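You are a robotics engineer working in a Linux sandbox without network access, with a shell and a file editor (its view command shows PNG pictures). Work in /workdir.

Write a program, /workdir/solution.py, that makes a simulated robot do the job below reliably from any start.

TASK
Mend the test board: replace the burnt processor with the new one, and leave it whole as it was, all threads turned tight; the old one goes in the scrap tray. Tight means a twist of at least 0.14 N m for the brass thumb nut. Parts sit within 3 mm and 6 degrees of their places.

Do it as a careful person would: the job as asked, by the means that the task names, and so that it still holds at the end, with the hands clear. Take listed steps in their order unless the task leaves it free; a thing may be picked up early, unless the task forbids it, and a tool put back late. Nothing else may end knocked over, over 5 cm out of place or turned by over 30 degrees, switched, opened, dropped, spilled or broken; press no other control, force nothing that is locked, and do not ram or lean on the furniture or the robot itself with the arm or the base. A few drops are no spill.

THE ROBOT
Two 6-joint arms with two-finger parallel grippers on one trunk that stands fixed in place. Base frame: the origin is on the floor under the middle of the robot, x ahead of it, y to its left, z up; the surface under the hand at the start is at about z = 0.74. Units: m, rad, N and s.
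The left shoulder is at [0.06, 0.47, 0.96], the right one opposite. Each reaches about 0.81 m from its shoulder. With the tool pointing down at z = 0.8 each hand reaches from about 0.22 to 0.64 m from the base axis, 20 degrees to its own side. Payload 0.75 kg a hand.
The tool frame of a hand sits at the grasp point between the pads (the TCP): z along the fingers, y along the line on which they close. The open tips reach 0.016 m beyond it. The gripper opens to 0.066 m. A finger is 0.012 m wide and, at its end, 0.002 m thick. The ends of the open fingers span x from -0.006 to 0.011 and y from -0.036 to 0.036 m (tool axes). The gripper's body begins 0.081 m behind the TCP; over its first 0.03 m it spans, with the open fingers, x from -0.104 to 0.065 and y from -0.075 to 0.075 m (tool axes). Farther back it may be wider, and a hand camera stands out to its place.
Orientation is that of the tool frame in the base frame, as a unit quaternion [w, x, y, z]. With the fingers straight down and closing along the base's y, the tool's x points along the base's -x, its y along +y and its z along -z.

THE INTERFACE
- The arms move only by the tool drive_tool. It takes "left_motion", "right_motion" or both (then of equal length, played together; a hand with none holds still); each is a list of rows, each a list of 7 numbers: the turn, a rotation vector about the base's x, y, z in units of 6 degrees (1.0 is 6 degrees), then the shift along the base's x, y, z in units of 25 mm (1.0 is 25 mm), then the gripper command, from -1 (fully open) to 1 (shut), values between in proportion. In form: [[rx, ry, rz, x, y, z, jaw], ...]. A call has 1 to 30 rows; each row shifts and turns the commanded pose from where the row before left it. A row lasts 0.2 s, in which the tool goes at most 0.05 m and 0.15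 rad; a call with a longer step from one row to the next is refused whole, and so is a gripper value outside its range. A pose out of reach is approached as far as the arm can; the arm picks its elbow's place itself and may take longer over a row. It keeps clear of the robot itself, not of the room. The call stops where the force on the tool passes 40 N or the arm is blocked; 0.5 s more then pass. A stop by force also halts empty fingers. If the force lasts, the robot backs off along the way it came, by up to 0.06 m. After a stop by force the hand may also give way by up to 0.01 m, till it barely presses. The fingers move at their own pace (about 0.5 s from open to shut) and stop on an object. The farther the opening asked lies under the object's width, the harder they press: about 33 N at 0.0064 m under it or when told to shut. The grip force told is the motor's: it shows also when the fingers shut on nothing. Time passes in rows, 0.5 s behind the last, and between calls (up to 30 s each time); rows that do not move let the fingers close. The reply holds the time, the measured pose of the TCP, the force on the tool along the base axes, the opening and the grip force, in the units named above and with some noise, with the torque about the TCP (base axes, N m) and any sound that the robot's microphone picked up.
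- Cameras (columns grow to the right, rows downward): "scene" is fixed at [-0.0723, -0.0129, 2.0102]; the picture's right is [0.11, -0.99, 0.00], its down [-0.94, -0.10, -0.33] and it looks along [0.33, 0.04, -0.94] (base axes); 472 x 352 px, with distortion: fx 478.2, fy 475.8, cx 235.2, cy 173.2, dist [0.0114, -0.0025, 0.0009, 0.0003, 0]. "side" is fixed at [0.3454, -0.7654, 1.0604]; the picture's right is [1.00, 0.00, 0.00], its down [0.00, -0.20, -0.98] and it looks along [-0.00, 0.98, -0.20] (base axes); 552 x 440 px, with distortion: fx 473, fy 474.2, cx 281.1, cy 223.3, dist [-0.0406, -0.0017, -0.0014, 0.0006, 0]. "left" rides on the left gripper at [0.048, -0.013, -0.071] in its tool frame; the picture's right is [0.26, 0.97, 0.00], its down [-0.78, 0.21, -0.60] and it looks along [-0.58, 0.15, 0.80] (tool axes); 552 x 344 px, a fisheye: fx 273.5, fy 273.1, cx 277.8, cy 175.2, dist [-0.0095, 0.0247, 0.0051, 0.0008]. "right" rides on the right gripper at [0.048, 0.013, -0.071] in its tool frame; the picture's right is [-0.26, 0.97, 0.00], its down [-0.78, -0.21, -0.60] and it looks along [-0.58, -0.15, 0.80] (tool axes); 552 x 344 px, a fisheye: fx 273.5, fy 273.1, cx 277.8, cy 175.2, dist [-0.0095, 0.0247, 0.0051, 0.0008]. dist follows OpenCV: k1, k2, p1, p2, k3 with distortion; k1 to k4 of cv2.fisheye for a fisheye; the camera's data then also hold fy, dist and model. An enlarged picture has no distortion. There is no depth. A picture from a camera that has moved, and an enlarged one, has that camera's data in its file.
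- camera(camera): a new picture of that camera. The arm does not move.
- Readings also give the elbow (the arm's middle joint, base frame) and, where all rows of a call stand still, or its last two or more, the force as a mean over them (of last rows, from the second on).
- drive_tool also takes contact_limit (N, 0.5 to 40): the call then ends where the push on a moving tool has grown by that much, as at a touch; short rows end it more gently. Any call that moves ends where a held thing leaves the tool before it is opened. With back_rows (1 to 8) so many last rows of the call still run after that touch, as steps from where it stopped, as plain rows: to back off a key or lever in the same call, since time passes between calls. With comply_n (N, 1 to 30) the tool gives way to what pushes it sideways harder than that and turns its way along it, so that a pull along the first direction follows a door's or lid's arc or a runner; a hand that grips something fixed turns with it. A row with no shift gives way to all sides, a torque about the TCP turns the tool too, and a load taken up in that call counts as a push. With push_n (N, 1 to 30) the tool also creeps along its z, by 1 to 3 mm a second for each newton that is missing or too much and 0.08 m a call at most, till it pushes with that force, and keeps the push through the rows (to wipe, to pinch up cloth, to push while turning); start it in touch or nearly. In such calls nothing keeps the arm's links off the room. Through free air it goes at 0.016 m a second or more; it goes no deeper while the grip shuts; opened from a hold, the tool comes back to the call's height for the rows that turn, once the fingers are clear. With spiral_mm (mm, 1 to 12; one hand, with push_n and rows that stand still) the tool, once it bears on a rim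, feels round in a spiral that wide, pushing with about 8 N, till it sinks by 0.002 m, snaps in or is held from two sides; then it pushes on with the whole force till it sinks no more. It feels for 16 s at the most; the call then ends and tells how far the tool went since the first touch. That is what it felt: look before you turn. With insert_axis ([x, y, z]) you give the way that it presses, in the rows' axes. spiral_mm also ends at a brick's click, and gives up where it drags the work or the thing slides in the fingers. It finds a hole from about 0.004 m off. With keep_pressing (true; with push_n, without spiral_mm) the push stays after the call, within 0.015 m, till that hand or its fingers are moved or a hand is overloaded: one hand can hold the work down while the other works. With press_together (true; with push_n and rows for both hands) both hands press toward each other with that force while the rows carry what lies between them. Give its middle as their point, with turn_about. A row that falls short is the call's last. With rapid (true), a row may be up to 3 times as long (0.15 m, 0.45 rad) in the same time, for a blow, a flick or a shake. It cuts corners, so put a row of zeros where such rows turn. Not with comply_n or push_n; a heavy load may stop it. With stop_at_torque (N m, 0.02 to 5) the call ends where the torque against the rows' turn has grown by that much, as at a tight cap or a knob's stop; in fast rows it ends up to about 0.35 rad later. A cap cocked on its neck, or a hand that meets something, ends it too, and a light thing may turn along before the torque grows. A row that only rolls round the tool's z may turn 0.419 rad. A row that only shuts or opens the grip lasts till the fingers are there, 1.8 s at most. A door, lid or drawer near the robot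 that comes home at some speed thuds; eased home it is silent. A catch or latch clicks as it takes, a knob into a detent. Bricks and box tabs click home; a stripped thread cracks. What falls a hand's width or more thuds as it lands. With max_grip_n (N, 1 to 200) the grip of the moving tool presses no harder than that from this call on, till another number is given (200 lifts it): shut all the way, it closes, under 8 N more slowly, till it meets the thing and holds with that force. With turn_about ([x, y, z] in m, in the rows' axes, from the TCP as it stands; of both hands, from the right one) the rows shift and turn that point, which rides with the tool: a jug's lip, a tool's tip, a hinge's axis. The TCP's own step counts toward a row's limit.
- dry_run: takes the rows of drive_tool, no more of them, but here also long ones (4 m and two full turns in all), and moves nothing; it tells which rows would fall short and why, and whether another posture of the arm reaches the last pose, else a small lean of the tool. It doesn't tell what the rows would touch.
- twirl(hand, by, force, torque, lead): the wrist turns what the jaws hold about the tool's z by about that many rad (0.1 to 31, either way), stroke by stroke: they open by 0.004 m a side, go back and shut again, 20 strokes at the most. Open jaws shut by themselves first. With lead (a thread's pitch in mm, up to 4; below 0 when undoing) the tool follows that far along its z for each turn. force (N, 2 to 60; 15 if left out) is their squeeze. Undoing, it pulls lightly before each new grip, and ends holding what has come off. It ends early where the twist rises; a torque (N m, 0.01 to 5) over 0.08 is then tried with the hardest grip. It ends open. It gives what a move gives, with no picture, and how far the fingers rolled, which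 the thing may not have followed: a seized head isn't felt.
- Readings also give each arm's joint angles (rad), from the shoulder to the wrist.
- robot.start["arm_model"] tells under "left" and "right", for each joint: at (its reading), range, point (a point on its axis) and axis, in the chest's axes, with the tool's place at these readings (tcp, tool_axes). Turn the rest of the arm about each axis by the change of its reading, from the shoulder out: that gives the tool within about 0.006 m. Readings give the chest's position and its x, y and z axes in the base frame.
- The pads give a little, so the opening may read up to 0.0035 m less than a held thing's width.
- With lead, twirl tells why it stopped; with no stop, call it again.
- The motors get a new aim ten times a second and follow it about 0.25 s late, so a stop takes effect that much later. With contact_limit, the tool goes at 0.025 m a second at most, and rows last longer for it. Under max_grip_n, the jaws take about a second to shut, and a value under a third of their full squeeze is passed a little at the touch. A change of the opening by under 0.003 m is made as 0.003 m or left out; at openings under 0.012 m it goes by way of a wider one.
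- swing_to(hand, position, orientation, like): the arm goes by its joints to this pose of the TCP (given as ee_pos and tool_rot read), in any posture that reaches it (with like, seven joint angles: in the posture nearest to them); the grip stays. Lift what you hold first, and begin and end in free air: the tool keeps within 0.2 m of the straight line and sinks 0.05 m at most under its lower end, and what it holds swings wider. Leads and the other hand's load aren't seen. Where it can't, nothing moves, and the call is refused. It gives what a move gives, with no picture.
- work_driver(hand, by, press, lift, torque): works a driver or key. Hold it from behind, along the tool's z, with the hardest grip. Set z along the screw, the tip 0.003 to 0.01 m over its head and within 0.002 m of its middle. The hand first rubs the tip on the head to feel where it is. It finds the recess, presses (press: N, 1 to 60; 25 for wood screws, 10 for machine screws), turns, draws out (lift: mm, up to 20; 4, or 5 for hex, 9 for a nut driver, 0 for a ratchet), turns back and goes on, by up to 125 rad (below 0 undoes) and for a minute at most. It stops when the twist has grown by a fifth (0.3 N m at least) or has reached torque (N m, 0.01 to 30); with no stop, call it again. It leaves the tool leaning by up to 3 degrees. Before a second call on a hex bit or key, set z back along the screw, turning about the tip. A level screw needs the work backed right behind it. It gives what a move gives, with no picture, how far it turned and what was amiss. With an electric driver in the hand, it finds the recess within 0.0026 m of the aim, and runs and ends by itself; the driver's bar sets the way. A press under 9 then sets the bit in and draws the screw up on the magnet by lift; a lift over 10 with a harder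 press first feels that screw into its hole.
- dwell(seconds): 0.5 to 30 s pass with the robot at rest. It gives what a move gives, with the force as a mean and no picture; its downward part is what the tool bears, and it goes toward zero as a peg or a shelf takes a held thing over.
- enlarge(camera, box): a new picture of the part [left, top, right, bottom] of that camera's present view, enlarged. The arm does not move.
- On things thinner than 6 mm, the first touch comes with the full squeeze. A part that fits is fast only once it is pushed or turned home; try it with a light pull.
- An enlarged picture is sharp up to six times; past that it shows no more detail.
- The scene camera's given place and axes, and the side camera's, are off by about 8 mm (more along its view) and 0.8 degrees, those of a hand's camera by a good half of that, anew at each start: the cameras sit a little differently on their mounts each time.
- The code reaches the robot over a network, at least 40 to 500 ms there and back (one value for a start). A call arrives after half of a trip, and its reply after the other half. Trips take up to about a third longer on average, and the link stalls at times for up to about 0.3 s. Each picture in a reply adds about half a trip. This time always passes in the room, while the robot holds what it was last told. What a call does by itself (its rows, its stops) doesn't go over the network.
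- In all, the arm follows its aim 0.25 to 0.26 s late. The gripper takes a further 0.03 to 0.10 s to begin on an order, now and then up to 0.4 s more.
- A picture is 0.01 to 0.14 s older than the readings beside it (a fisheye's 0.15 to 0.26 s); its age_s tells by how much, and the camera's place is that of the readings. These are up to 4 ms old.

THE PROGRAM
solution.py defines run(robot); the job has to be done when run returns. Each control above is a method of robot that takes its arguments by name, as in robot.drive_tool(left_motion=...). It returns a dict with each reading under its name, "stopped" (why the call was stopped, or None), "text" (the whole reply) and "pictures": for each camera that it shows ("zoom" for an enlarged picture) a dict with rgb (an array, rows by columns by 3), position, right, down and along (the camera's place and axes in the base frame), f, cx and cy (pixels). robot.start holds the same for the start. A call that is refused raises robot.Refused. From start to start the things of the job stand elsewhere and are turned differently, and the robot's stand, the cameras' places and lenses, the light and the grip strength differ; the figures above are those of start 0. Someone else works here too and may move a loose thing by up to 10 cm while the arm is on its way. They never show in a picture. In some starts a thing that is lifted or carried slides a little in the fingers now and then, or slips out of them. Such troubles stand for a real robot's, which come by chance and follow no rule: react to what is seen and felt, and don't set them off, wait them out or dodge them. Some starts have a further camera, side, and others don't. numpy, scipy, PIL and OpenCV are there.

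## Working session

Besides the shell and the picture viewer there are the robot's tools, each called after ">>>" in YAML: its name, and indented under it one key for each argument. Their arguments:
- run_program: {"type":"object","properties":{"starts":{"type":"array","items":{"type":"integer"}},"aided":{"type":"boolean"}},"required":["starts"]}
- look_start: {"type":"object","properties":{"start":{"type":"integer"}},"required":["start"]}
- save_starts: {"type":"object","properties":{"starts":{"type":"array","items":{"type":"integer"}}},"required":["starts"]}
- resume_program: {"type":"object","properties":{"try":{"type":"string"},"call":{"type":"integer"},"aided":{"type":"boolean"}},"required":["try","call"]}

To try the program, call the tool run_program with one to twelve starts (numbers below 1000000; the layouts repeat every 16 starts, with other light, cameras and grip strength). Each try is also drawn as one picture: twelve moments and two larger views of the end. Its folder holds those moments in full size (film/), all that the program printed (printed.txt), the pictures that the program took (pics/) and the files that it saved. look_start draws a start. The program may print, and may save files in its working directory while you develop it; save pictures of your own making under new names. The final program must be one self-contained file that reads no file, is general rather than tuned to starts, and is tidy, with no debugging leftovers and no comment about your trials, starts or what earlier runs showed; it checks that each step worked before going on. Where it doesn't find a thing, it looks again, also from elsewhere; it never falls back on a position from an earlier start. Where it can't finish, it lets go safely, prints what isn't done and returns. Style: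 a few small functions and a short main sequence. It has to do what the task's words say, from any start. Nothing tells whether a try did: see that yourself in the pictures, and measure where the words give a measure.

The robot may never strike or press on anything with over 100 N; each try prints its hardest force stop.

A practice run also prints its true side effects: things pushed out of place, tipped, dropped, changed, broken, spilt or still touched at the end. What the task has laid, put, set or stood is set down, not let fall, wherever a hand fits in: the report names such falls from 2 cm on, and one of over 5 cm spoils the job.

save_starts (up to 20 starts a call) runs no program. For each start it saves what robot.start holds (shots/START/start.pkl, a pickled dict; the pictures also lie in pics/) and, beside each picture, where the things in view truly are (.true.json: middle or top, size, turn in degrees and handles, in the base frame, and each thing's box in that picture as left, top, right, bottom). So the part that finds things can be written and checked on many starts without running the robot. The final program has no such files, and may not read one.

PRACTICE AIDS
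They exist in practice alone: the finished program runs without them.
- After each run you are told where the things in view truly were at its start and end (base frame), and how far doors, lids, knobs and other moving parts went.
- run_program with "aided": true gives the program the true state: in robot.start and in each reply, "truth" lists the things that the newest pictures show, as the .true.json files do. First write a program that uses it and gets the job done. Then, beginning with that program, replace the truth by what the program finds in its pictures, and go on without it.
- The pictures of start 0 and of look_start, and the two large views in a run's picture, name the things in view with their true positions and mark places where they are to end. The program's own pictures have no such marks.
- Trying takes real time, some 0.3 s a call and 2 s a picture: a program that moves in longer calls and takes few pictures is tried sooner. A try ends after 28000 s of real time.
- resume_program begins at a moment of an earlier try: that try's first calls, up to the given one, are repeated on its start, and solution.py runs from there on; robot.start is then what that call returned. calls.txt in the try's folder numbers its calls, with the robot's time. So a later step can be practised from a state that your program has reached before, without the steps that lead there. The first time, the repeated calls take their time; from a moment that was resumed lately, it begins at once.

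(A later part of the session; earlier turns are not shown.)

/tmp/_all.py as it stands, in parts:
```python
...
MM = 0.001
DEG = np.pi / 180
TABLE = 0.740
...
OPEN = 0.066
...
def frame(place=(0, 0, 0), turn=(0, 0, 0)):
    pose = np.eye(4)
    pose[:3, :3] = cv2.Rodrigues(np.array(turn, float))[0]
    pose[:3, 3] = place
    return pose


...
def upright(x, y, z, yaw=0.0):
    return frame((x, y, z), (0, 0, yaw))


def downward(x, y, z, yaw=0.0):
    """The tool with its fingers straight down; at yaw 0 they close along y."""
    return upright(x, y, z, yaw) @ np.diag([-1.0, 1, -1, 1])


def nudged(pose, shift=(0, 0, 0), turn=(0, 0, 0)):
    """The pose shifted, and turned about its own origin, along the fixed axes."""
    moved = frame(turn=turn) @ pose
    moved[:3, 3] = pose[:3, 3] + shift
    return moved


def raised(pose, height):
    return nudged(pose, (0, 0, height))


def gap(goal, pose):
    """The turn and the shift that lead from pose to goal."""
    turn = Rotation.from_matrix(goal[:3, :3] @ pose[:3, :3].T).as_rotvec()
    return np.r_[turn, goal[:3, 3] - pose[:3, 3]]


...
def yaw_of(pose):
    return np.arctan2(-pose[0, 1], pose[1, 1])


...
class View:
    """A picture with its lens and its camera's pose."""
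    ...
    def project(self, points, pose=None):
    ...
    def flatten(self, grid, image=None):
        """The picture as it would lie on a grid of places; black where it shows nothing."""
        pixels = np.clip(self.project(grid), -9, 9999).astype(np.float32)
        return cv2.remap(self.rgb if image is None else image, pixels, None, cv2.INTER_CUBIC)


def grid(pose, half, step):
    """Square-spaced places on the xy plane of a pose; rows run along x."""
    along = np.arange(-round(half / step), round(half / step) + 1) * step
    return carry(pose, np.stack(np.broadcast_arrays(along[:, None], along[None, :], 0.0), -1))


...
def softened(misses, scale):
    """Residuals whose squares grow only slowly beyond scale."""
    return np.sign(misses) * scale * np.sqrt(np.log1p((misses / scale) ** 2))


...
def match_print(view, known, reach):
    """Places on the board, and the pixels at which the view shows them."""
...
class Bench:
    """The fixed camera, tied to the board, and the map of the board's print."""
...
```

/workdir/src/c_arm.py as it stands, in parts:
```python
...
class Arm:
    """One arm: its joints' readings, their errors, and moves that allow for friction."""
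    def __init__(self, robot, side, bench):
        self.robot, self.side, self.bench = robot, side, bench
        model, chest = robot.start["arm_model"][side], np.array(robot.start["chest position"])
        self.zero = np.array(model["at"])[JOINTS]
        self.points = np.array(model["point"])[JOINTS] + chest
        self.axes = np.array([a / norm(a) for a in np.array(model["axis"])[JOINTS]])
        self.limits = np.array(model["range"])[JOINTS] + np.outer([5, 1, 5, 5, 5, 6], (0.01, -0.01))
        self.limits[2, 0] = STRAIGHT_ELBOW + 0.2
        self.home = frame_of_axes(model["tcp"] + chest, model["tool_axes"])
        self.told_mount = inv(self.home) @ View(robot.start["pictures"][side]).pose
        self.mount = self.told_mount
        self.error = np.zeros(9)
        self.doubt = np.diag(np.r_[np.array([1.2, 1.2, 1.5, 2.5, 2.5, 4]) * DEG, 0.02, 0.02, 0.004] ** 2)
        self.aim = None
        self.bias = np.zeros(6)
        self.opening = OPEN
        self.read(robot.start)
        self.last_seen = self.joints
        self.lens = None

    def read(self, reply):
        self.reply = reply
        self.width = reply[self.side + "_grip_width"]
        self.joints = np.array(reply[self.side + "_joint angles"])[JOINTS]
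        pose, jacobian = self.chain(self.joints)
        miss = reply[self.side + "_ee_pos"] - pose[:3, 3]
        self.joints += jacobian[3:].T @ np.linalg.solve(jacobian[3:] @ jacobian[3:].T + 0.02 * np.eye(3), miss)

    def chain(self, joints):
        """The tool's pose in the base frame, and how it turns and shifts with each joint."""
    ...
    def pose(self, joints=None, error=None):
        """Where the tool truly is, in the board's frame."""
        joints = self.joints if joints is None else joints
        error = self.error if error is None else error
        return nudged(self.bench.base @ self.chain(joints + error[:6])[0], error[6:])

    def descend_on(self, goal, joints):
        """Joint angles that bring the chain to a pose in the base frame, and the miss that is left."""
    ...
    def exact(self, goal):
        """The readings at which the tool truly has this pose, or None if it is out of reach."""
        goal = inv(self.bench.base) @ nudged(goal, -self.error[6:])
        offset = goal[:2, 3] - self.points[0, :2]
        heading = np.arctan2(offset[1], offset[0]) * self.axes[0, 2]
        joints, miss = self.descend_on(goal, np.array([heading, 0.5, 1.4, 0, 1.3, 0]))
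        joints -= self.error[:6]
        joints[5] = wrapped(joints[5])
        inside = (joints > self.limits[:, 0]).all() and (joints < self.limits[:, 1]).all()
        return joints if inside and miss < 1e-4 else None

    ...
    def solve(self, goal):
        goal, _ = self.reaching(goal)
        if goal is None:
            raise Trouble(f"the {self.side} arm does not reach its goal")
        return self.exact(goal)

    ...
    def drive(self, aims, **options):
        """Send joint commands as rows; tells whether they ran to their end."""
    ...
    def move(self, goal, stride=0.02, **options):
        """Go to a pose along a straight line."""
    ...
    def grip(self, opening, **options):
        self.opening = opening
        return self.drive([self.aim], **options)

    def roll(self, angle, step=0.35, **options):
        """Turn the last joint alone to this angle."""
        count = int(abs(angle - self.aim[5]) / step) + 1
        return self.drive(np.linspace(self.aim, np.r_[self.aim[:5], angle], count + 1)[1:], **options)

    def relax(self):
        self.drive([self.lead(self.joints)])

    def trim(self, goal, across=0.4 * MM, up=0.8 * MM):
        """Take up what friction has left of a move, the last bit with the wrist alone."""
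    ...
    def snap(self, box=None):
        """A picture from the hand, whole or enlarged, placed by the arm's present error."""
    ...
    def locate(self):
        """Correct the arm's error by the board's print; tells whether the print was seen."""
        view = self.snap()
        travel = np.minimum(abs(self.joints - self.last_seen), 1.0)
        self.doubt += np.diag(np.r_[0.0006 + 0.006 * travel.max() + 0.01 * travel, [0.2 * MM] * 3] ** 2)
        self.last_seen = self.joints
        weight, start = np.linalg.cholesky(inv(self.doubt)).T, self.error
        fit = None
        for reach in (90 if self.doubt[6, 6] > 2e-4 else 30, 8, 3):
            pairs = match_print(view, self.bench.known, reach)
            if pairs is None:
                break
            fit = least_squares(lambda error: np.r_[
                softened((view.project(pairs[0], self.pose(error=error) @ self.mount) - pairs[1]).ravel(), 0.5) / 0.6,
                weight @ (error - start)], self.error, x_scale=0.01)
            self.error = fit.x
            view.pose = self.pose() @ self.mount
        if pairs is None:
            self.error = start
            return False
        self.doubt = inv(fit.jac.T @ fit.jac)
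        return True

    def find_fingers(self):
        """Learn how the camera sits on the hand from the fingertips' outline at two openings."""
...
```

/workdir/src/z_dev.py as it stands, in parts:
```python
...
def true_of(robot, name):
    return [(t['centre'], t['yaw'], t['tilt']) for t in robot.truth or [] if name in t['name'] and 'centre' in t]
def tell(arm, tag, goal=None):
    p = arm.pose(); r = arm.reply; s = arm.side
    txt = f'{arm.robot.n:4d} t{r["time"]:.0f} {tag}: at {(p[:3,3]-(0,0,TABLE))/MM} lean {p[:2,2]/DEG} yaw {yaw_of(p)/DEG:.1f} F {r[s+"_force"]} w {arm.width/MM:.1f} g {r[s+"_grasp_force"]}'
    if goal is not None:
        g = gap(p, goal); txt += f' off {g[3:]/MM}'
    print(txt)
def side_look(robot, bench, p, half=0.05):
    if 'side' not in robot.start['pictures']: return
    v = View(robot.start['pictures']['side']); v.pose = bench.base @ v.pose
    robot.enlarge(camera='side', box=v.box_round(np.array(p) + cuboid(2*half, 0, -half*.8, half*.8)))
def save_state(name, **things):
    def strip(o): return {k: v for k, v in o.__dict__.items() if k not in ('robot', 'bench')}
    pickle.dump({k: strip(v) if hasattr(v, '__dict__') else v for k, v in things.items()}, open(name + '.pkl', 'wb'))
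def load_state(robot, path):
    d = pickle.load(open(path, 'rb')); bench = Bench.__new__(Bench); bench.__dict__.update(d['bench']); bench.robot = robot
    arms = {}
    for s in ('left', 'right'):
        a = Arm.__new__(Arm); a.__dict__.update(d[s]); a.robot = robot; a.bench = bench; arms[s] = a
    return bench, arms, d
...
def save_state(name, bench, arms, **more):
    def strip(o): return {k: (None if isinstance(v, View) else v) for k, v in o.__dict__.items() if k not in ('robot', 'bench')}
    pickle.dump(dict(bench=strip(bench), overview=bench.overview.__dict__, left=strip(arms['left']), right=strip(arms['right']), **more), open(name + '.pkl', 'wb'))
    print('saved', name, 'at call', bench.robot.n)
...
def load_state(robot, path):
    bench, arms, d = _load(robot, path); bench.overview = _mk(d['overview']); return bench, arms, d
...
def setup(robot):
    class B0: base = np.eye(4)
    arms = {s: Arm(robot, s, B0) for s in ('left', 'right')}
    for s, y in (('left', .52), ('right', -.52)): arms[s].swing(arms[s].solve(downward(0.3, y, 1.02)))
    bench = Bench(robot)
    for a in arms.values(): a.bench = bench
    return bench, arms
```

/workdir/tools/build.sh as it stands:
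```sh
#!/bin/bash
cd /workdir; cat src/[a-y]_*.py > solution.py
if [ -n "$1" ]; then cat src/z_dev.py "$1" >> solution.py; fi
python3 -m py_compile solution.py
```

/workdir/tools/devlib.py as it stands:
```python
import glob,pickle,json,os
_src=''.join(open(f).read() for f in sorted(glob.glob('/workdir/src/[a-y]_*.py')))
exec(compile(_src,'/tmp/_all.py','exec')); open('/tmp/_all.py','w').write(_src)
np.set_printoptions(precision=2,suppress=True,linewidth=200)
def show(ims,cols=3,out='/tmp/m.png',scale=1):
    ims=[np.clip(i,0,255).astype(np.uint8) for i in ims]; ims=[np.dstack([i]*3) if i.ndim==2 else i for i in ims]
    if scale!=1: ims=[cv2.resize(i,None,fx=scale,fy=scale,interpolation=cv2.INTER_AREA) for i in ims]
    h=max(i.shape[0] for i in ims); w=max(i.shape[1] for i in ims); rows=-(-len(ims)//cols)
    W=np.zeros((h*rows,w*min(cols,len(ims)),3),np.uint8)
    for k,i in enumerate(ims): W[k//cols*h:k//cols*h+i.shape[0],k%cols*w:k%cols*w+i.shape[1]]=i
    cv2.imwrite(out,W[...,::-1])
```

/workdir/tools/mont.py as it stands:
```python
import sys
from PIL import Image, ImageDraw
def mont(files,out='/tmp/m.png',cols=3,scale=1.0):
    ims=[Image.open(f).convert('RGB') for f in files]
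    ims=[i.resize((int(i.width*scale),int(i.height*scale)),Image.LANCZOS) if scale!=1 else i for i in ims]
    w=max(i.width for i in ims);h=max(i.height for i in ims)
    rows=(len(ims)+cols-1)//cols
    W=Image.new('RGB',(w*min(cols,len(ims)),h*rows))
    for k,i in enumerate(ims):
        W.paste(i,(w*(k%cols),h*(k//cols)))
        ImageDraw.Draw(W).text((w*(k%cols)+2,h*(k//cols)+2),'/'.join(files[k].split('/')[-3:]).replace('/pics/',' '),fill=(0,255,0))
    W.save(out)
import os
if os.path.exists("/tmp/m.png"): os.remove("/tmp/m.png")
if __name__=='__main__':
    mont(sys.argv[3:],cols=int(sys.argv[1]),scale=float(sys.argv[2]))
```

View /tmp/m.png

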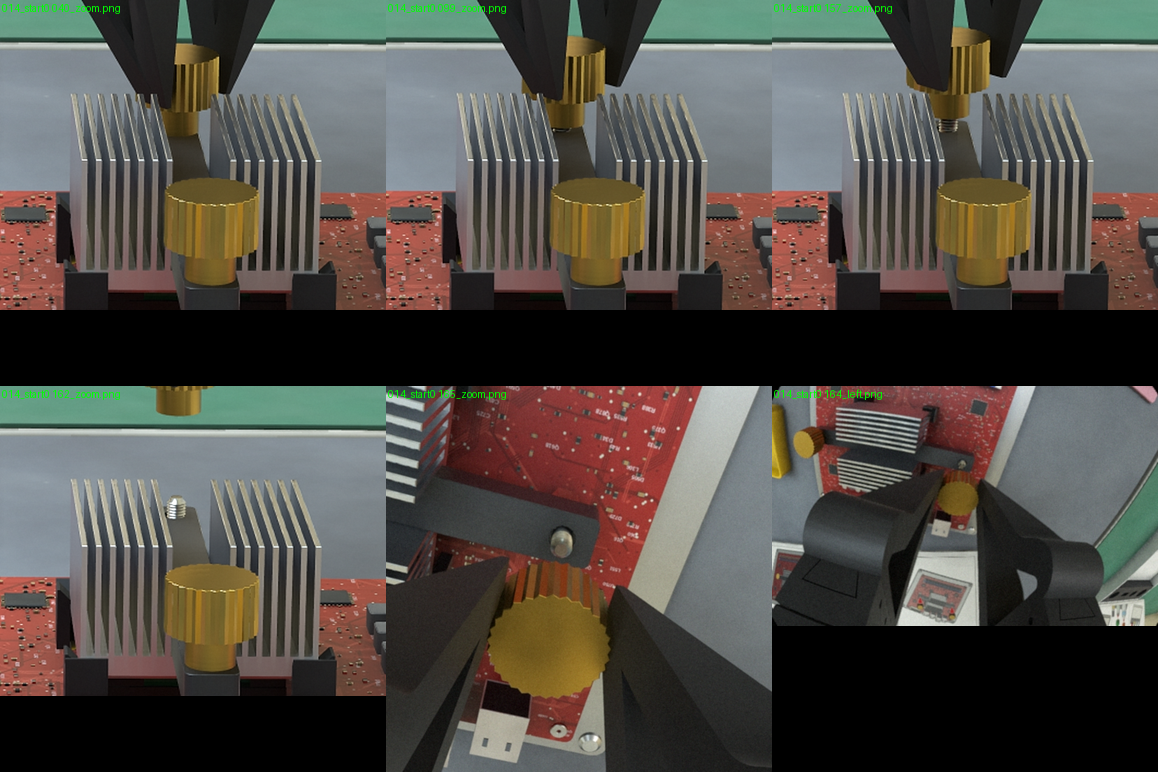

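```bash
cd /workdir
cat > /tmp/t3.py <<'EOF'
exec(open('/workdir/tools/devlib.py').read())
ims=[]
for s in range(16):
    st=pickle.load(open(f'/workdir/shots/{s}/start.pkl','rb')); v=View(st['pictures']['scene'])
    T=json.load(open(glob.glob(f'/workdir/shots/{s}/**/*scene.true.json',recursive=True)[0]))
    T=T if isinstance(T,list) else T.get('things',T)
    b=[t for t in T if 'finned' in t['name']][0]; c=b.get('centre') or b.get('middle')
    g=grid(upright(c[0]-.03,c[1],TABLE),0.34,0.002)[70:-70][::-1,::-1]
    im=v.flatten(g).copy()
    for sy,col in ((.47,(255,255,0)),(-.47,(0,255,255))):
        d=norm(g[...,:2]-(.06,sy),axis=-1); im[abs(d-.598)<.001]=col
    cv2.putText(im,str(s),(4,16),0,.6,(255,0,0),2); ims.append(im)
show(ims,4)
EOF
python3 /tmp/t3.py
```

```text
(no output)
```

View /tmp/m.png

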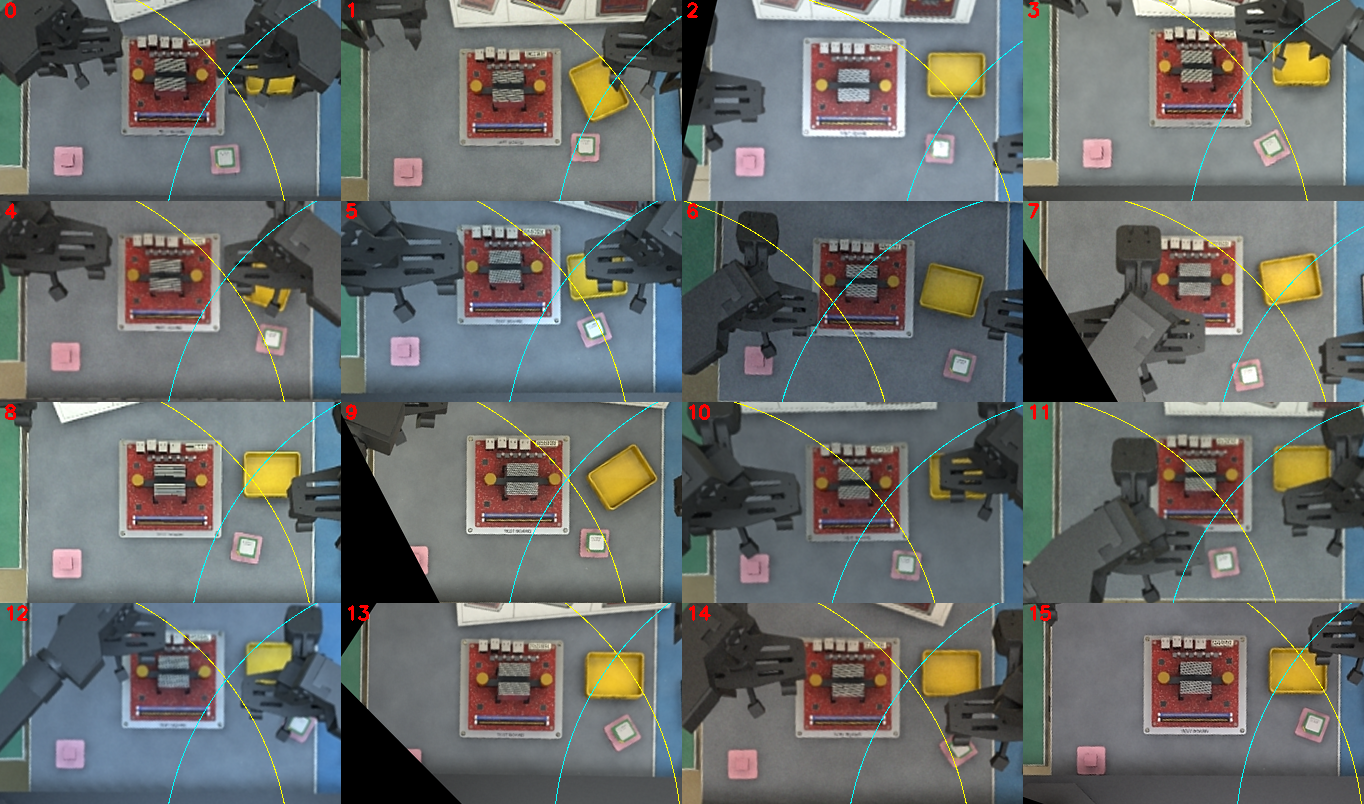

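```bash
cd /workdir && cat > exp/e6.py <<'EOF'
def experiment(robot):
    bench, arms, d = load_state(robot, '/workdir/runs/014_start0/s2.pkl'); a = arms['left']; a.read(robot.start)
    def nut(): return true_of(robot, 'nut')[0]
    a.roll(2.9); a.locate(); tell(a, 'rolled'); print(nut())
    yaw = yaw_of(a.pose())
    g = downward(0.0008, 0.0596, 0.813, yaw)
    a.move(g); a.locate(); a.trim(g); a.locate(); tell(a, 'over', g); print(nut()); side_look(robot, bench, (0, 0.06, 0.8), 0.03)
    a.move(raised(g, -0.008), stride=0.002); a.locate(); tell(a, 'down', g); print(nut()); side_look(robot, bench, (0, 0.06, 0.8), 0.03)
    for k in range(9):
        ok = a.roll(-2.9, step=0.14, stop_at_torque=0.1); a.locate(); tell(a, 'turned', g); print(nut(), a.joints[5], a.reply['left_torque'])
        if k < 2: side_look(robot, bench, (0, 0.06, 0.8), 0.03)
        if not ok: print(a.reply['text'][-300:]); break
        if k == 0:
            p = a.pose(); a.move(raised(p, 0.004)); tell(a, 'pulled', p)
            if a.pose()[2, 3] > p[2, 3] + 0.0025: return
        a.relax(); a.grip(0.034); a.roll(2.9); a.locate(); a.trim(downward(0, 0.06, 0.808 - 0.0009 * k, yaw)); a.grip(0.0)
    save_state('s3', bench, arms)
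EOF
tools/build.sh exp/e6.py
```

```text
(no output)
```

>>> resume_program:
  try: "014_start0"
  call: 140
  aided: true

```text
start 0: the program ran to its end; ended at 358 s after 113 calls; force stops 0; side effects: rig nut a is still touched; picture: runs/015_start0/film.png
truly, at the start (base frame, m): new processor middle [0.267, 0.008, 0.755], turned -86.0 degrees; finned aluminium block middle [0.412, 0.112, 0.78], turned -90.0 degrees; black clamp bar middle [0.412, 0.112, 0.773], turned -90.0 degrees; brass thumb nut middle [0.412, 0.172, 0.788], turned -90.0 degrees; brass thumb nut middle [0.412, 0.052, 0.788], turned -90.0 degrees; rig scrap top [0.437, -0.088, 0.744], turned -90.0 degrees; pink chip rest middle [0.262, 0.317, 0.746], turned -90.0 degrees; pink chip rest middle [0.267, 0.008, 0.746], turned -86.0 degrees; scrap tray middle [0.437, -0.088, 0.751], turned -90.0 degrees; swab tube middle [0.315, 0.507, 0.781], turned -90.0 degrees; black blower middle [0.267, -0.265, 0.745], turned -98.0 degrees; disk caddy middle [0.387, -0.263, 0.745], turned -87.0 degrees; test board leaflet middle [0.689, 0.059, 0.873], turned -72.0 degrees; green swab lid middle [0.315, 0.563, 0.748], turned -90.0 degrees; yellow dusting brush middle [0.315, 0.62, 0.785], turned -90.0 degrees
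truly, at the end (base frame, m): new processor middle [0.267, 0.008, 0.755], turned -86.0 degrees; finned aluminium block middle [0.412, 0.112, 0.78], turned -90.0 degrees; black clamp bar middle [0.412, 0.112, 0.773], turned -90.0 degrees; brass thumb nut middle [0.412, 0.172, 0.788], turned 59.0 degrees; brass thumb nut middle [0.412, 0.052, 0.788], turned -90.0 degrees; rig scrap top [0.437, -0.088, 0.744], turned -90.0 degrees; pink chip rest middle [0.262, 0.317, 0.746], turned -90.0 degrees; pink chip rest middle [0.267, 0.008, 0.746], turned -86.0 degrees; scrap tray middle [0.437, -0.088, 0.751], turned -90.0 degrees; test board leaflet middle [0.689, 0.059, 0.873], turned -72.0 degrees; blue main board middle [0.327, -0.41, 0.748], turned -88.0 degrees; swab tube middle [0.315, 0.507, 0.781], turned -90.0 degrees; pink cooler rest middle [0.497, -0.36, 0.748], turned -90.0 degrees; black blower middle [0.267, -0.265, 0.745], turned -98.0 degrees; disk caddy middle [0.387, -0.263, 0.745], turned -87.0 degrees; copper heat pipe middle [0.497, -0.358, 0.753], turned -90.0 degrees
   2 t168 rolled: at [ 0.41 59.47 88.04] lean [-0.18  0.11] yaw 130.3 F [-5.6, 4.1, 0.8] w 20.1 g 33.0
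([0.412, 0.173, 0.812], 57.0, 0)
  10 t174 over: at [ 1.13 57.99 72.62] lean [ 0.06 -0.34] yaw 130.6 F [0.7, 0.0, -1.0] w 20.1 g 32.8 off [ 0.33 -1.61 -0.38]
([0.412, 0.171, 0.797], 57.0, 2)
  12 t176 down: at [ 0.98 58.43 69.56] lean [ 0.24 -0.28] yaw 130.4 F [-5.4, 3.2, 11.7] w 20.1 g 33.2 off [ 0.18 -1.17 -3.44]
([0.412, 0.172, 0.793], 57.0, 0)
  15 t187 turned: at [ 1.5  59.18 68.71] lean [ 0.34 -0.21] yaw 159.0 F [-4.8, 4.2, 9.5] w 20.1 g 33.0 off [ 0.7  -0.42 -4.29]
([0.412, 0.172, 0.792], 86.0, 0) -2.8806004835317 [0.14, 0.29, 0.01]
  16 t188 pulled: at [ 1.04 60.72 68.74] lean [ 0.14 -0.16] yaw 159.1 F [5.7, -3.4, -13.5] w 20.1 g 32.9 off [-0.46  1.54  0.03]
  35 t220 turned: at [ 1.25 59.39 66.92] lean [ 0.15 -0.56] yaw 159.4 F [-0.6, 1.7, -1.3] w 20.1 g 32.9 off [ 0.45 -0.21 -6.08]
([0.412, 0.172, 0.792], 115.0, 0) -2.882448546742407 [0.0, 0.05, 0.08]
  48 t246 turned: at [ 0.65 59.45 67.28] lean [ 0.41 -0.25] yaw 159.1 F [-0.1, -0.4, 0.6] w 20.1 g 32.8 off [-0.15 -0.15 -5.72]
([0.412, 0.172, 0.791], 144.0, 0) -2.882382554721354 [0.1, 0.32, 0.11]
  67 t277 turned: at [ 0.16 59.69 64.52] lean [ 0.32 -0.26] yaw 159.0 F [-1.6, 0.9, -0.4] w 20.1 g 33.0 off [-0.64  0.09 -8.48]
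([0.412, 0.172, 0.79], 173.0, 0) -2.8850371021812204 [0.08, 0.1, 0.04]
  86 t309 turned: at [ 0.87 59.43 64.45] lean [ 0.51 -0.43] yaw 159.2 F [2.5, -1.5, 0.9] w 20.1 g 33.0 off [ 0.07 -0.17 -8.55]
([0.412, 0.172, 0.789], -158.0, 0) -2.8858040443291753 [0.19, 0.36, 0.08]
  97 t332 turned: at [-0.18 59.83 64.32] lean [ 0.35 -0.38] yaw 159.1 F [-1.4, 0.5, -0.2] w 20.1 g 33.2 off [-0.98  0.23 -8.68]
([0.412, 0.172, 0.789], -128.0, 0) -2.8890758576188302 [-0.21, 0.08, 0.08]
   [112 drive_tool] stopped=stopped in row 24 (left hand): the torque grew by the amount asked; the commanded pose is now the measured one
 113 t358 turned: at [-0.67 60.92 62.74] lean [-0.23 -0.14] yaw -44.6 F [5.9, -4.5, 2.7] w 20.1 g 32.7 off [ -1.47   1.32 -10.26]
([0.412, 0.172, 0.788], 59.0, 0) -0.15336673964867675 [0.06, 0.26, -0.14]
-0.459, 1.261]
left joints allow a turn about the tool's z of: [2.793, -3.142]
chest position: [-0.0001, 0.0002, 0.96]
chest axes: [[1.0, 0.0, 0.0001], [0.0, 1.0, 0.0], [-0.0001, 0.0, 1.0]]
stopped in row 24 (left hand): the torque grew by the amount asked; the commanded pose is now the measured one
saved s3 at call 113
```

```bash
cd /workdir && head -c 1500 runs/015_start0/printed.txt; python3 tools/mont.py 4 0.6 runs/015_start0/pics/*zoom.png
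```

```text
   2 t168 rolled: at [ 0.41 59.47 88.04] lean [-0.18  0.11] yaw 130.3 F [-5.6, 4.1, 0.8] w 20.1 g 33.0
([0.412, 0.173, 0.812], 57.0, 0)
  10 t174 over: at [ 1.13 57.99 72.62] lean [ 0.06 -0.34] yaw 130.6 F [0.7, 0.0, -1.0] w 20.1 g 32.8 off [ 0.33 -1.61 -0.38]
([0.412, 0.171, 0.797], 57.0, 2)
  12 t176 down: at [ 0.98 58.43 69.56] lean [ 0.24 -0.28] yaw 130.4 F [-5.4, 3.2, 11.7] w 20.1 g 33.2 off [ 0.18 -1.17 -3.44]
([0.412, 0.172, 0.793], 57.0, 0)
  15 t187 turned: at [ 1.5  59.18 68.71] lean [ 0.34 -0.21] yaw 159.0 F [-4.8, 4.2, 9.5] w 20.1 g 33.0 off [ 0.7  -0.42 -4.29]
([0.412, 0.172, 0.792], 86.0, 0) -2.8806004835317 [0.14, 0.29, 0.01]
  16 t188 pulled: at [ 1.04 60.72 68.74] lean [ 0.14 -0.16] yaw 159.1 F [5.7, -3.4, -13.5] w 20.1 g 32.9 off [-0.46  1.54  0.03]
  35 t220 turned: at [ 1.25 59.39 66.92] lean [ 0.15 -0.56] yaw 159.4 F [-0.6, 1.7, -1.3] w 20.1 g 32.9 off [ 0.45 -0.21 -6.08]
([0.412, 0.172, 0.792], 115.0, 0) -2.882448546742407 [0.0, 0.05, 0.08]
  48 t246 turned: at [ 0.65 59.45 67.28] lean [ 0.41 -0.25] yaw 159.1 F [-0.1, -0.4, 0.6] w 20.1 g 32.8 off [-0.15 -0.15 -5.72]
([0.412, 0.172, 0.791], 144.0, 0) -2.882382554721354 [0.1, 0.32, 0.11]
  67 t277 turned: at [ 0.16 59.69 64.52] lean [ 0.32 -0.26] yaw 159.0 F [-1.6, 0.9, -0.4] w 20.1 g 33.0 off [-0.64  0.09 -8.48]
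([0.412, 0.172, 0.79], 173.0, 0) -2.8850371021812204 [0.08, 0.1, 0.04]
  86 t309 turned: at [ 0.87 59.43 64.45] lean [ 0.51 -0.43] yaw 159.2 F [2.5, -1.5, 0.9] w 20.1 g 33.0 off [ 0.07 -0.17 -8.55
```

```bash
cd /workdir
cat >> tools/devlib.py <<'EOF'
from PIL import Image
def pic(path):
    j=json.load(open(path.replace('.png','.json'))); j['rgb']=np.array(Image.open(path).convert('RGB')); return j
def state(path):
    d=pickle.load(open(path,'rb')); bench=Bench.__new__(Bench); bench.__dict__.update(d['bench']); arms={}
    for s in ('left','right'):
        a=Arm.__new__(Arm); a.__dict__.update(d[s]); a.bench=bench; arms[s]=a
    return bench,arms,d
def pnp(view,known,start):
    view.pose=start
    for reach in (40,8,3):
        pairs=match_print(view,known,reach)
        if pairs is None: return None
        P=view.pose
        f=least_squares(lambda x: softened((view.project(pairs[0],nudged(P,x[3:],x[:3]))-pairs[1]).ravel(),.5),np.zeros(6),x_scale=.01)
        view.pose=nudged(P,f.x[3:],f.x[:3])
    return view.pose,len(pairs[0]),np.sqrt((f.fun**2).mean())
EOF
cat runs/014_start0/pics/161_left.json; cat > /tmp/t4.py <<'EOF'
exec(open('/workdir/tools/devlib.py').read())
bench,arms,d=state('/workdir/runs/014_start0/s1.pkl'); a=arms['left']
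for run in ('014','015'):
  for f in sorted(glob.glob(f'/workdir/runs/{run}_start0/pics/*_left.png'))[1:]:
    v=View(pic(f)); q=a.descend_on(v.pose@inv(a.told_mount),a.joints)[0]; P=a.pose(q)
    r=pnp(v,bench.known,P@a.mount)
    if r is None: print(f,'none'); continue
    g=gap(r[0]@inv(a.mount),P)
    print(f[-12:-9],'yaw %4.0f'%(yaw_of(P)/DEG),'FK',(P[:3,3]-(0,.06,.8))/MM,'rot',(g[:3]*1000).round(1),'shift',g[3:]/MM,r[1],'%.2f'%r[2])
EOF
python3 /tmp/t4.py
```

```text
{"position": [0.4562, 0.143, 0.9033], "right": [-0.6158, -0.7879, 0.0045], "down": [-0.6159, 0.485, 0.6209], "along": [-0.4914, 0.3796, -0.7839], "f": 273.5, "cx": 277.8, "cy": 175.2, "fy": 273.1, "dist": [-0.0095, 0.0247, 0.0051, 0.0008], "model": "fisheye", "age_s": 0.208}018 yaw    3 FK [-25.51 -39.24 107.66] rot [0.6 4.6 1.3] shift [ 0.69 -0.4   0.26] 147 0.16
020 yaw    0 FK [ 0.11  0.85 48.57] rot [-0.4  1.2  0.2] shift [-0.19  0.04 -0.26] 126 0.15
026 yaw   -0 FK [ 0.14 -0.02 25.36] rot [-0.1  0.8 -0.4] shift [-0.07 -0.1   0.05] 128 0.15
029 yaw   -0 FK [-0.27  0.13  3.19] rot [ 0.2 -0.7  0.1] shift [-0.04 -0.01  0.01] 114 0.16
035 yaw  158 FK [ 0.18 -1.6   3.5 ] rot [ 7.1 -3.8  0.8] shift [-1.58  1.42  0.29] 60 0.20
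039 yaw  130 FK [ 0.19 -1.19  4.07] rot [ 6.2 -4.2 -1.5] shift [-1.23  1.69  0.22] 56 0.15
049 yaw  158 FK [ 1.51 -3.88  4.67] rot [ 5.  -2.   3.2] shift [-1.36  1.44  0.04] 65 0.18
053 yaw  130 FK [ 1.66 -2.73  5.04] rot [12.5  4.6 -4.2] shift [-0.71  1.22  0.46] 49 0.12
069 yaw  159 FK [ 1.29 -2.94  5.06] rot [ 8.  -0.8  2.3] shift [-1.9   1.64  0.22] 67 0.18
073 yaw  130 FK [ 1.32 -2.23  5.56] rot [12.6  6.7 -6.9] shift [-0.71  1.19  0.46] 52 0.15
093 yaw  159 FK [ 1.11 -3.25  6.1 ] rot [ 6.9 -3.9  4.3] shift [-1.58  1.47  0.29] 64 0.18
098 yaw  130 FK [ 1.18 -2.19  7.07] rot [ 6.3 -2.6 -7.2] shift [-1.07  1.55 -0.26] 53 0.13
118 yaw  158 FK [ 1.48 -3.24  8.41] rot [ 7.2 -4.1  6.2] shift [-1.58  1.5   0.07] 69 0.19
121 yaw  130 FK [ 1.5  -2.52  8.88] rot [ 14.1   7.6 -11. ] shift [-0.62  1.1   0.55] 54 0.16
137 yaw  158 FK [ 1.96 -3.32  8.5 ] rot [ 7.2 -1.7 -0.5] shift [-1.68  0.89  0.15] 63 0.20
140 yaw  130 FK [ 1.48 -2.85  8.85] rot [16.4 12.  -3.8] shift [-0.04  0.84  0.8 ] 49 0.14
153 yaw  158 FK [ 1.67 -3.24  8.55] rot [ 6.6 -0.3  4.5] shift [-2.07  1.6   0.02] 63 0.17
156 yaw  130 FK [ 0.94 -2.59  9.24] rot [11.5  3.3 -4. ] shift [-0.69  1.23  0.52] 50 0.13
161 yaw  131 FK [ 1.1  -2.76 33.57] rot [17.9 -3.3 -0.8] shift [-0.95  0.26  0.19] 55 0.15
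164 yaw    0 FK [ 0.97 -0.32 28.57] rot [ 1.5 -0.6  1. ] shift [-0.27  0.02 -0.21] 102 0.16
171 yaw  131 FK [ 3.48 -2.48 11.57] rot [ 8.4  0.3 -0.3] shift [-1.37  1.46  0.27] 54 0.14
177 yaw  131 FK [ 1.98 -3.36 12.53] rot [ 8.5 -1.1 -0.6] shift [-0.83  1.27  0.12] 55 0.13
179 yaw  130 FK [ 2.11 -2.83  9.44] rot [29.3  6.2 -3.1] shift [-0.75  0.18  0.18] 44 0.15
183 yaw  159 FK [ 3.1  -2.39  8.41] rot [ 6.6 -2.6  0.1] shift [-1.74  1.61  0.16] 63 0.18
189 yaw  130 FK [ 2.12 -1.72  7.82] rot [ 8.8  0.8 -6.8] shift [-0.97  1.36  0.38] 52 0.18
206 yaw  159 FK [ 2.96 -1.97  6.6 ] rot [ 6.7 -2.2  0.4] shift [-1.75  1.35  0.3 ] 64 0.18
210 yaw  131 FK [ 3.2  -2.34  7.35] rot [10.1  1.9  1.1] shift [-0.77  1.56  0.03] 52 0.15
221 yaw  159 FK [ 2.03 -1.82  7.26] rot [ 7.3 -3.3  1.5] shift [-1.41  1.27  0.01] 65 0.18
225 yaw  130 FK [ 1.6  -3.13  7.83] rot [10.5  2.8 -1.9] shift [-0.69  1.2   0.39] 56 0.15
242 yaw  159 FK [ 1.71 -1.83  4.45] rot [ 6.2 -3.3  2.4] shift [-1.56  1.53  0.1 ] 72 0.19
246 yaw  131 FK [ 2.72 -2.85  4.74] rot [10.6  4.  -9.4] shift [-0.83  1.33  0.35] 51 0.14
263 yaw  159 FK [ 2.41 -2.    4.51] rot [ 7.1 -3.1  5.5] shift [-1.49  1.38  0.11] 62 0.19
267 yaw  130 FK [ 2.1  -2.36  4.66] rot [12.3  5.6 -0.8] shift [-0.78  1.08  0.55] 46 0.12
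275 yaw  159 FK [ 1.55 -1.59  4.03] rot [ 6.5 -3.5  7.3] shift [-1.74  1.42  0.29] 69 0.18
279 yaw  131 FK [ 0.39 -2.08  4.97] rot [13.   6.7 -0.6] shift [-0.54  1.11  0.19] 53 0.15
292 yaw  -44 FK [0.39 1.33 3.22] rot [-0.5 -2.3 -3.2] shift [-0.98 -0.39 -0.59] 93 0.18
```

```bash
cd /workdir
python3 - <<'EOF'
s=open('/workdir/src/c_arm.py').read()
s=s.replace("""        self.error = np.zeros(9)
        self.doubt = np.diag(np.r_[np.array([1.2, 1.2, 1.5, 2.5, 2.5, 4]) * DEG, 0.02, 0.02, 0.004] ** 2)
""","""        self.error = np.zeros(15)
        self.doubt = np.diag(np.r_[np.array([1.2, 1.2, 1.5, 2.5, 2.5, 4]) * DEG, np.array([20, 20, 4]) * MM,
                                   np.array([1.5, 1, 0.01]) * MM, np.array([0.5, 0.5, 0.01]) * DEG] ** 2)
""")
s=s.replace("""        return nudged(self.bench.base @ self.chain(joints + error[:6])[0], error[6:])
""","""        flange = self.bench.base @ self.chain(joints + error[:6])[0]
        return nudged(flange, error[6:9]) @ frame(error[9:12], error[12:])
""")
s=s.replace("""        goal = inv(self.bench.base) @ nudged(goal, -self.error[6:])
""","""        goal = inv(self.bench.base) @ nudged(goal @ inv(frame(self.error[9:12], self.error[12:])), -self.error[6:9])
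""")
s=s.replace("""        self.doubt += np.diag(np.r_[0.0006 + 0.006 * travel.max() + 0.01 * travel, [0.2 * MM] * 3] ** 2)
""","""        drift = 0.001 + 0.006 * travel[:5].max() + 0.005 * travel
        self.doubt += np.diag(np.r_[drift, [0.2 * MM] * 3, np.zeros(6)] ** 2)
""")
open('/workdir/src/c_arm.py','w').write(s)
EOF
cat > exp/lib.py <<'EOF'
def calibrate(a):
    side = 1 if a.side == 'left' else -1
    a.move(downward(-0.06, 0.16 * side, 0.88), stride=0.04); print(a.find_fingers()); a.grip(OPEN)
    for yaw in (0, -2.0, 1.8):
        a.move(downward(-0.02, 0.03 * side, 0.91, yaw), stride=0.04); print(a.locate(), a.error[:6]/DEG, a.error[6:12]/MM, a.error[12:]/DEG)
def yaw_for(a, x, y, z, q6):
    return q6 - a.solve(downward(x, y, z))[5]
def unscrew(a, y):
    yaw = yaw_for(a, 0, y, 0.804, -2.9); a.opening = 0.036
    for z in (0.84, 0.82, 0.804):
        g = downward(0, y, z, yaw); a.move(g); a.locate(); tell(a, 'seen', g); a.trim(g)
    for k in range(12):
        a.grip(0.0, max_grip_n=30); a.roll(2.9, 0.2); p = a.pose(); aim = a.aim
        a.move(raised(p, 0.005))
        if a.pose()[2, 3] > p[2, 3] + 0.0025: break
        a.drive([aim]); a.grip(0.036); a.roll(-2.9); g = raised(g, 0.0009); a.locate(); tell(a, 'back', g); a.trim(g, 0.8 * MM, 1.2 * MM)
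    print('strokes', k + 1); tell(a, 'off', g)
    return g[2, 3] + 0.0005 - 0.784
def put(a, g, high, opening, press=0.004):
    p = a.pose(); a.move(raised(p, high - p[2, 3]), stride=0.01)
    a.move(raised(g, high - g[2, 3])); print(a.locate()); a.move(raised(g, 0.008), stride=0.01); print(a.locate()); a.snap([170, 30, 390, 230]); a.trim(raised(g, 0.008))
    a.move(raised(g, -press), stride=0.002); tell(a, 'pressed', g); a.relax(); p = a.pose(); a.grip(opening); a.snap([170, 30, 390, 230]); a.move(raised(p, 0.03), stride=0.01); a.snap()
    a.move(raised(p, 0.86 - p[2, 3])); return p
EOF
cat > exp/e7.py <<'EOF'
def experiment(robot):
    bench, arms = setup(robot); a = arms['left']; calibrate(a)
    for y, spot in ((0.06, (0.06, 0.14)), (-0.06, (-0.14, 0.05))):
        h = unscrew(a, y); a.move(raised(a.pose(), 0.008))
        print(h, true_of(robot, 'nut')); put(a, downward(*spot, TABLE + h), 0.835, 0.04); print(true_of(robot, 'nut'))
    a.opening = OPEN
    for z in (0.86, 0.825):
        g = downward(0, 0, z, -np.pi / 2); a.move(g); a.locate(); a.snap([170, 30, 390, 230]); tell(a, 'seen', g); a.trim(g)
    save_state('s4', bench, arms)
    g = downward(0, 0, 0.795, -np.pi / 2); a.move(g, stride=0.005); a.locate(); tell(a, 'seen', g); a.trim(g); a.grip(0.0); tell(a, 'gripped', g); a.snap()
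    a.move(raised(g, 0.025), stride=0.003); a.locate(); tell(a, 'lifted', g); side_look(robot, bench, (0, 0, 0.79), 0.06); print(true_of(robot, 'block'), true_of(robot, 'bar'))
    put(a, downward(-0.02, 0.2, 0.795 - 0.023, -np.pi / 2), 0.825, OPEN); print(true_of(robot, 'block'), true_of(robot, 'bar'))
    for yaw in (0, -np.pi / 2):
        g = downward(0, 0, 0.82, yaw); a.move(g); a.locate(); a.snap([190, 20, 370, 180])
    side_look(robot, bench, (0, 0, 0.765), 0.045); print([t for t in robot.truth if 'processor' in t['name']])
    save_state('s5', bench, arms)
EOF
sed -i 's|cat src/z_dev.py "$1"|cat src/z_dev.py exp/lib.py "$1"|' tools/build.sh; tools/build.sh exp/e7.py
```

```text
(no output)
```

>>> run_program:
  starts: [0]
  aided: true

```text
start 0: the program ran to its end; ended at 452 s after 320 calls; force stops 0; side effects: none; picture: runs/016_start0/film.png
truly, at the start (base frame, m): new processor middle [0.267, 0.008, 0.755], turned -86.0 degrees; finned aluminium block middle [0.412, 0.112, 0.78], turned -90.0 degrees; black clamp bar middle [0.412, 0.112, 0.773], turned -90.0 degrees; brass thumb nut middle [0.412, 0.172, 0.788], turned -90.0 degrees; brass thumb nut middle [0.412, 0.052, 0.788], turned -90.0 degrees; rig scrap top [0.437, -0.088, 0.744], turned -90.0 degrees; pink chip rest middle [0.262, 0.317, 0.746], turned -90.0 degrees; pink chip rest middle [0.267, 0.008, 0.746], turned -86.0 degrees; scrap tray middle [0.437, -0.088, 0.751], turned -90.0 degrees; swab tube middle [0.315, 0.507, 0.781], turned -90.0 degrees; black blower middle [0.267, -0.265, 0.745], turned -98.0 degrees; disk caddy middle [0.387, -0.263, 0.745], turned -87.0 degrees; test board leaflet middle [0.689, 0.059, 0.873], turned -72.0 degrees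; green swab lid middle [0.315, 0.563, 0.748], turned -90.0 degrees; yellow dusting brush middle [0.315, 0.62, 0.785], turned -90.0 degrees
truly, at the end (base frame, m): new processor middle [0.267, 0.008, 0.755], turned -86.0 degrees; finned aluminium block middle [0.395, 0.31, 0.757], turned -90.0 degrees; black clamp bar middle [0.395, 0.31, 0.75], turned -90.0 degrees; brass thumb nut middle [0.475, 0.252, 0.75], turned -73.0 degrees; brass thumb nut middle [0.273, 0.163, 0.75], turned -46.0 degrees; burnt processor middle [0.412, 0.112, 0.761], turned -90.0 degrees; rig scrap top [0.437, -0.088, 0.744], turned -90.0 degrees; pink chip rest middle [0.267, 0.008, 0.746], turned -86.0 degrees; scrap tray middle [0.437, -0.088, 0.751], turned -90.0 degrees; pink chip rest middle [0.262, 0.317, 0.746], turned -90.0 degrees; test board leaflet middle [0.689, 0.059, 0.873], turned -72.0 degrees; blue main board middle [0.327, -0.41, 0.748], turned -88.0 degrees; pink cooler rest middle [0.497, -0.36, 0.748], turned -90.0 degrees; black blower middle [0.267, -0.265, 0.745], turned -98.0 degrees; disk caddy middle [0.387, -0.263, 0.745], turned -87.0 degrees; copper heat pipe middle [0.497, -0.358, 0.753], turned -90.0 degrees
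1.6, -1.2, 3.5] w 36.1 g 0.0 off [ 0.89 -2.24 -1.01]
 165 t249 back: at [  0.86 -61.2   64.81] lean [-0.15 -0.2 ] yaw 148.7 F [1.2, -1.1, -1.2] w 35.3 g 0.0 off [ 0.86 -1.2  -0.09]
 179 t271 back: at [ -0.   -60.82  68.19] lean [-0.13  0.05] yaw 148.3 F [3.2, -3.3, 0.5] w 36.5 g 0.0 off [-0.   -0.82  2.39]
 195 t294 back: at [  2.3  -63.23  64.55] lean [ 0.67 -0.57] yaw 148.5 F [1.9, -2.7, -1.7] w 36.5 g 0.1 off [ 2.3  -3.23 -2.15]
 209 t315 back: at [  0.92 -62.69  68.32] lean [ 0.33 -0.23] yaw 148.3 F [3.2, -4.4, -1.2] w 36.1 g 0.0 off [ 0.92 -2.69  0.72]
 220 t334 back: at [  1.1  -62.49  69.57] lean [ 0.31 -0.08] yaw 148.3 F [-2.6, 2.3, -1.5] w 36.1 g 0.1 off [ 1.1  -2.49  1.07]
 232 t353 back: at [ -0.73 -62.27  66.63] lean [ 0.23 -0.29] yaw 147.8 F [-1.0, 1.5, -1.5] w 36.1 g 0.0 off [-0.73 -2.27 -2.77]
strokes 7
 239 t365 off: at [ -0.06 -60.21  75.26] lean [-0.13  0.11] yaw 119.5 F [3.0, -2.9, -6.9] w 20.1 g 33.3 off [-0.06 -0.21  5.86]
0.025900000000000034 [([0.475, 0.252, 0.75], -73.0, 0), ([0.411, 0.052, 0.806], 74.0, 0)]
True
True
 249 t379 pressed: at [-139.56   50.09   27.48] lean [0.16 0.03] yaw -0.2 F [-6.7, 8.9, 19.6] w 20.1 g 33.0 off [0.44 0.09 1.58]
[([0.475, 0.252, 0.75], -73.0, 0), ([0.273, 0.163, 0.75], -46.0, 0)]
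 258 t389 seen: at [ -1.05   0.29 117.53] lean [ 0.41 -0.16] yaw -90.4 F [-9.4, 9.0, 0.6] w 66.1 g 0.0 off [-1.05  0.29 -2.47]
 265 t394 seen: at [ 2.34 -2.09 86.08] lean [0.19 0.05] yaw -89.9 F [0.6, -1.2, 4.2] w 66.1 g 0.0 off [ 2.34 -2.09  1.08]
saved s4 at call 276
 278 t407 seen: at [ 1.8  -0.86 53.98] lean [0.28 0.14] yaw -89.8 F [1.5, -0.3, 4.2] w 66.1 g 0.1 off [ 1.8  -0.86 -1.02]
 290 t419 gripped: at [-0.6   0.79 54.81] lean [0.11 0.36] yaw -90.1 F [4.2, -4.2, 0.7] w 57.4 g 33.2 off [-0.6   0.79 -0.19]
 293 t421 lifted: at [-0.5   1.65 75.36] lean [-0.4   0.73] yaw -90.2 F [0.6, -1.6, -8.0] w 57.4 g 32.1 off [-0.5   1.65 20.36]
[([0.412, 0.112, 0.803], -90.0, 1)] [([0.412, 0.112, 0.796], -90.0, 1)]
True
True
 307 t437 pressed: at [-18.75 199.38  30.39] lean [ 0.46 -0.02] yaw -90.0 F [-3.3, 3.3, 8.6] w 57.4 g 33.3 off [ 1.25 -0.62 -1.61]
[([0.395, 0.31, 0.757], -90.0, 0)] [([0.395, 0.31, 0.75], -90.0, 0)]
[{'name': 'new processor', 'centre': [0.267, 0.008, 0.755], 'size': [0.038, 0.038, 0.004], 'yaw': -86.0, 'tilt': 0, 'foot_top_z': [0.753, 0.757]}, {'name': 'burnt processor', 'centre': [0.412, 0.112, 0.761], 'size': [0.038, 0.038, 0.004], 'yaw': -90.0, 'tilt': 0, 'foot_top_z': [0.759, 0.763]}]
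saved s5 at call 320
```

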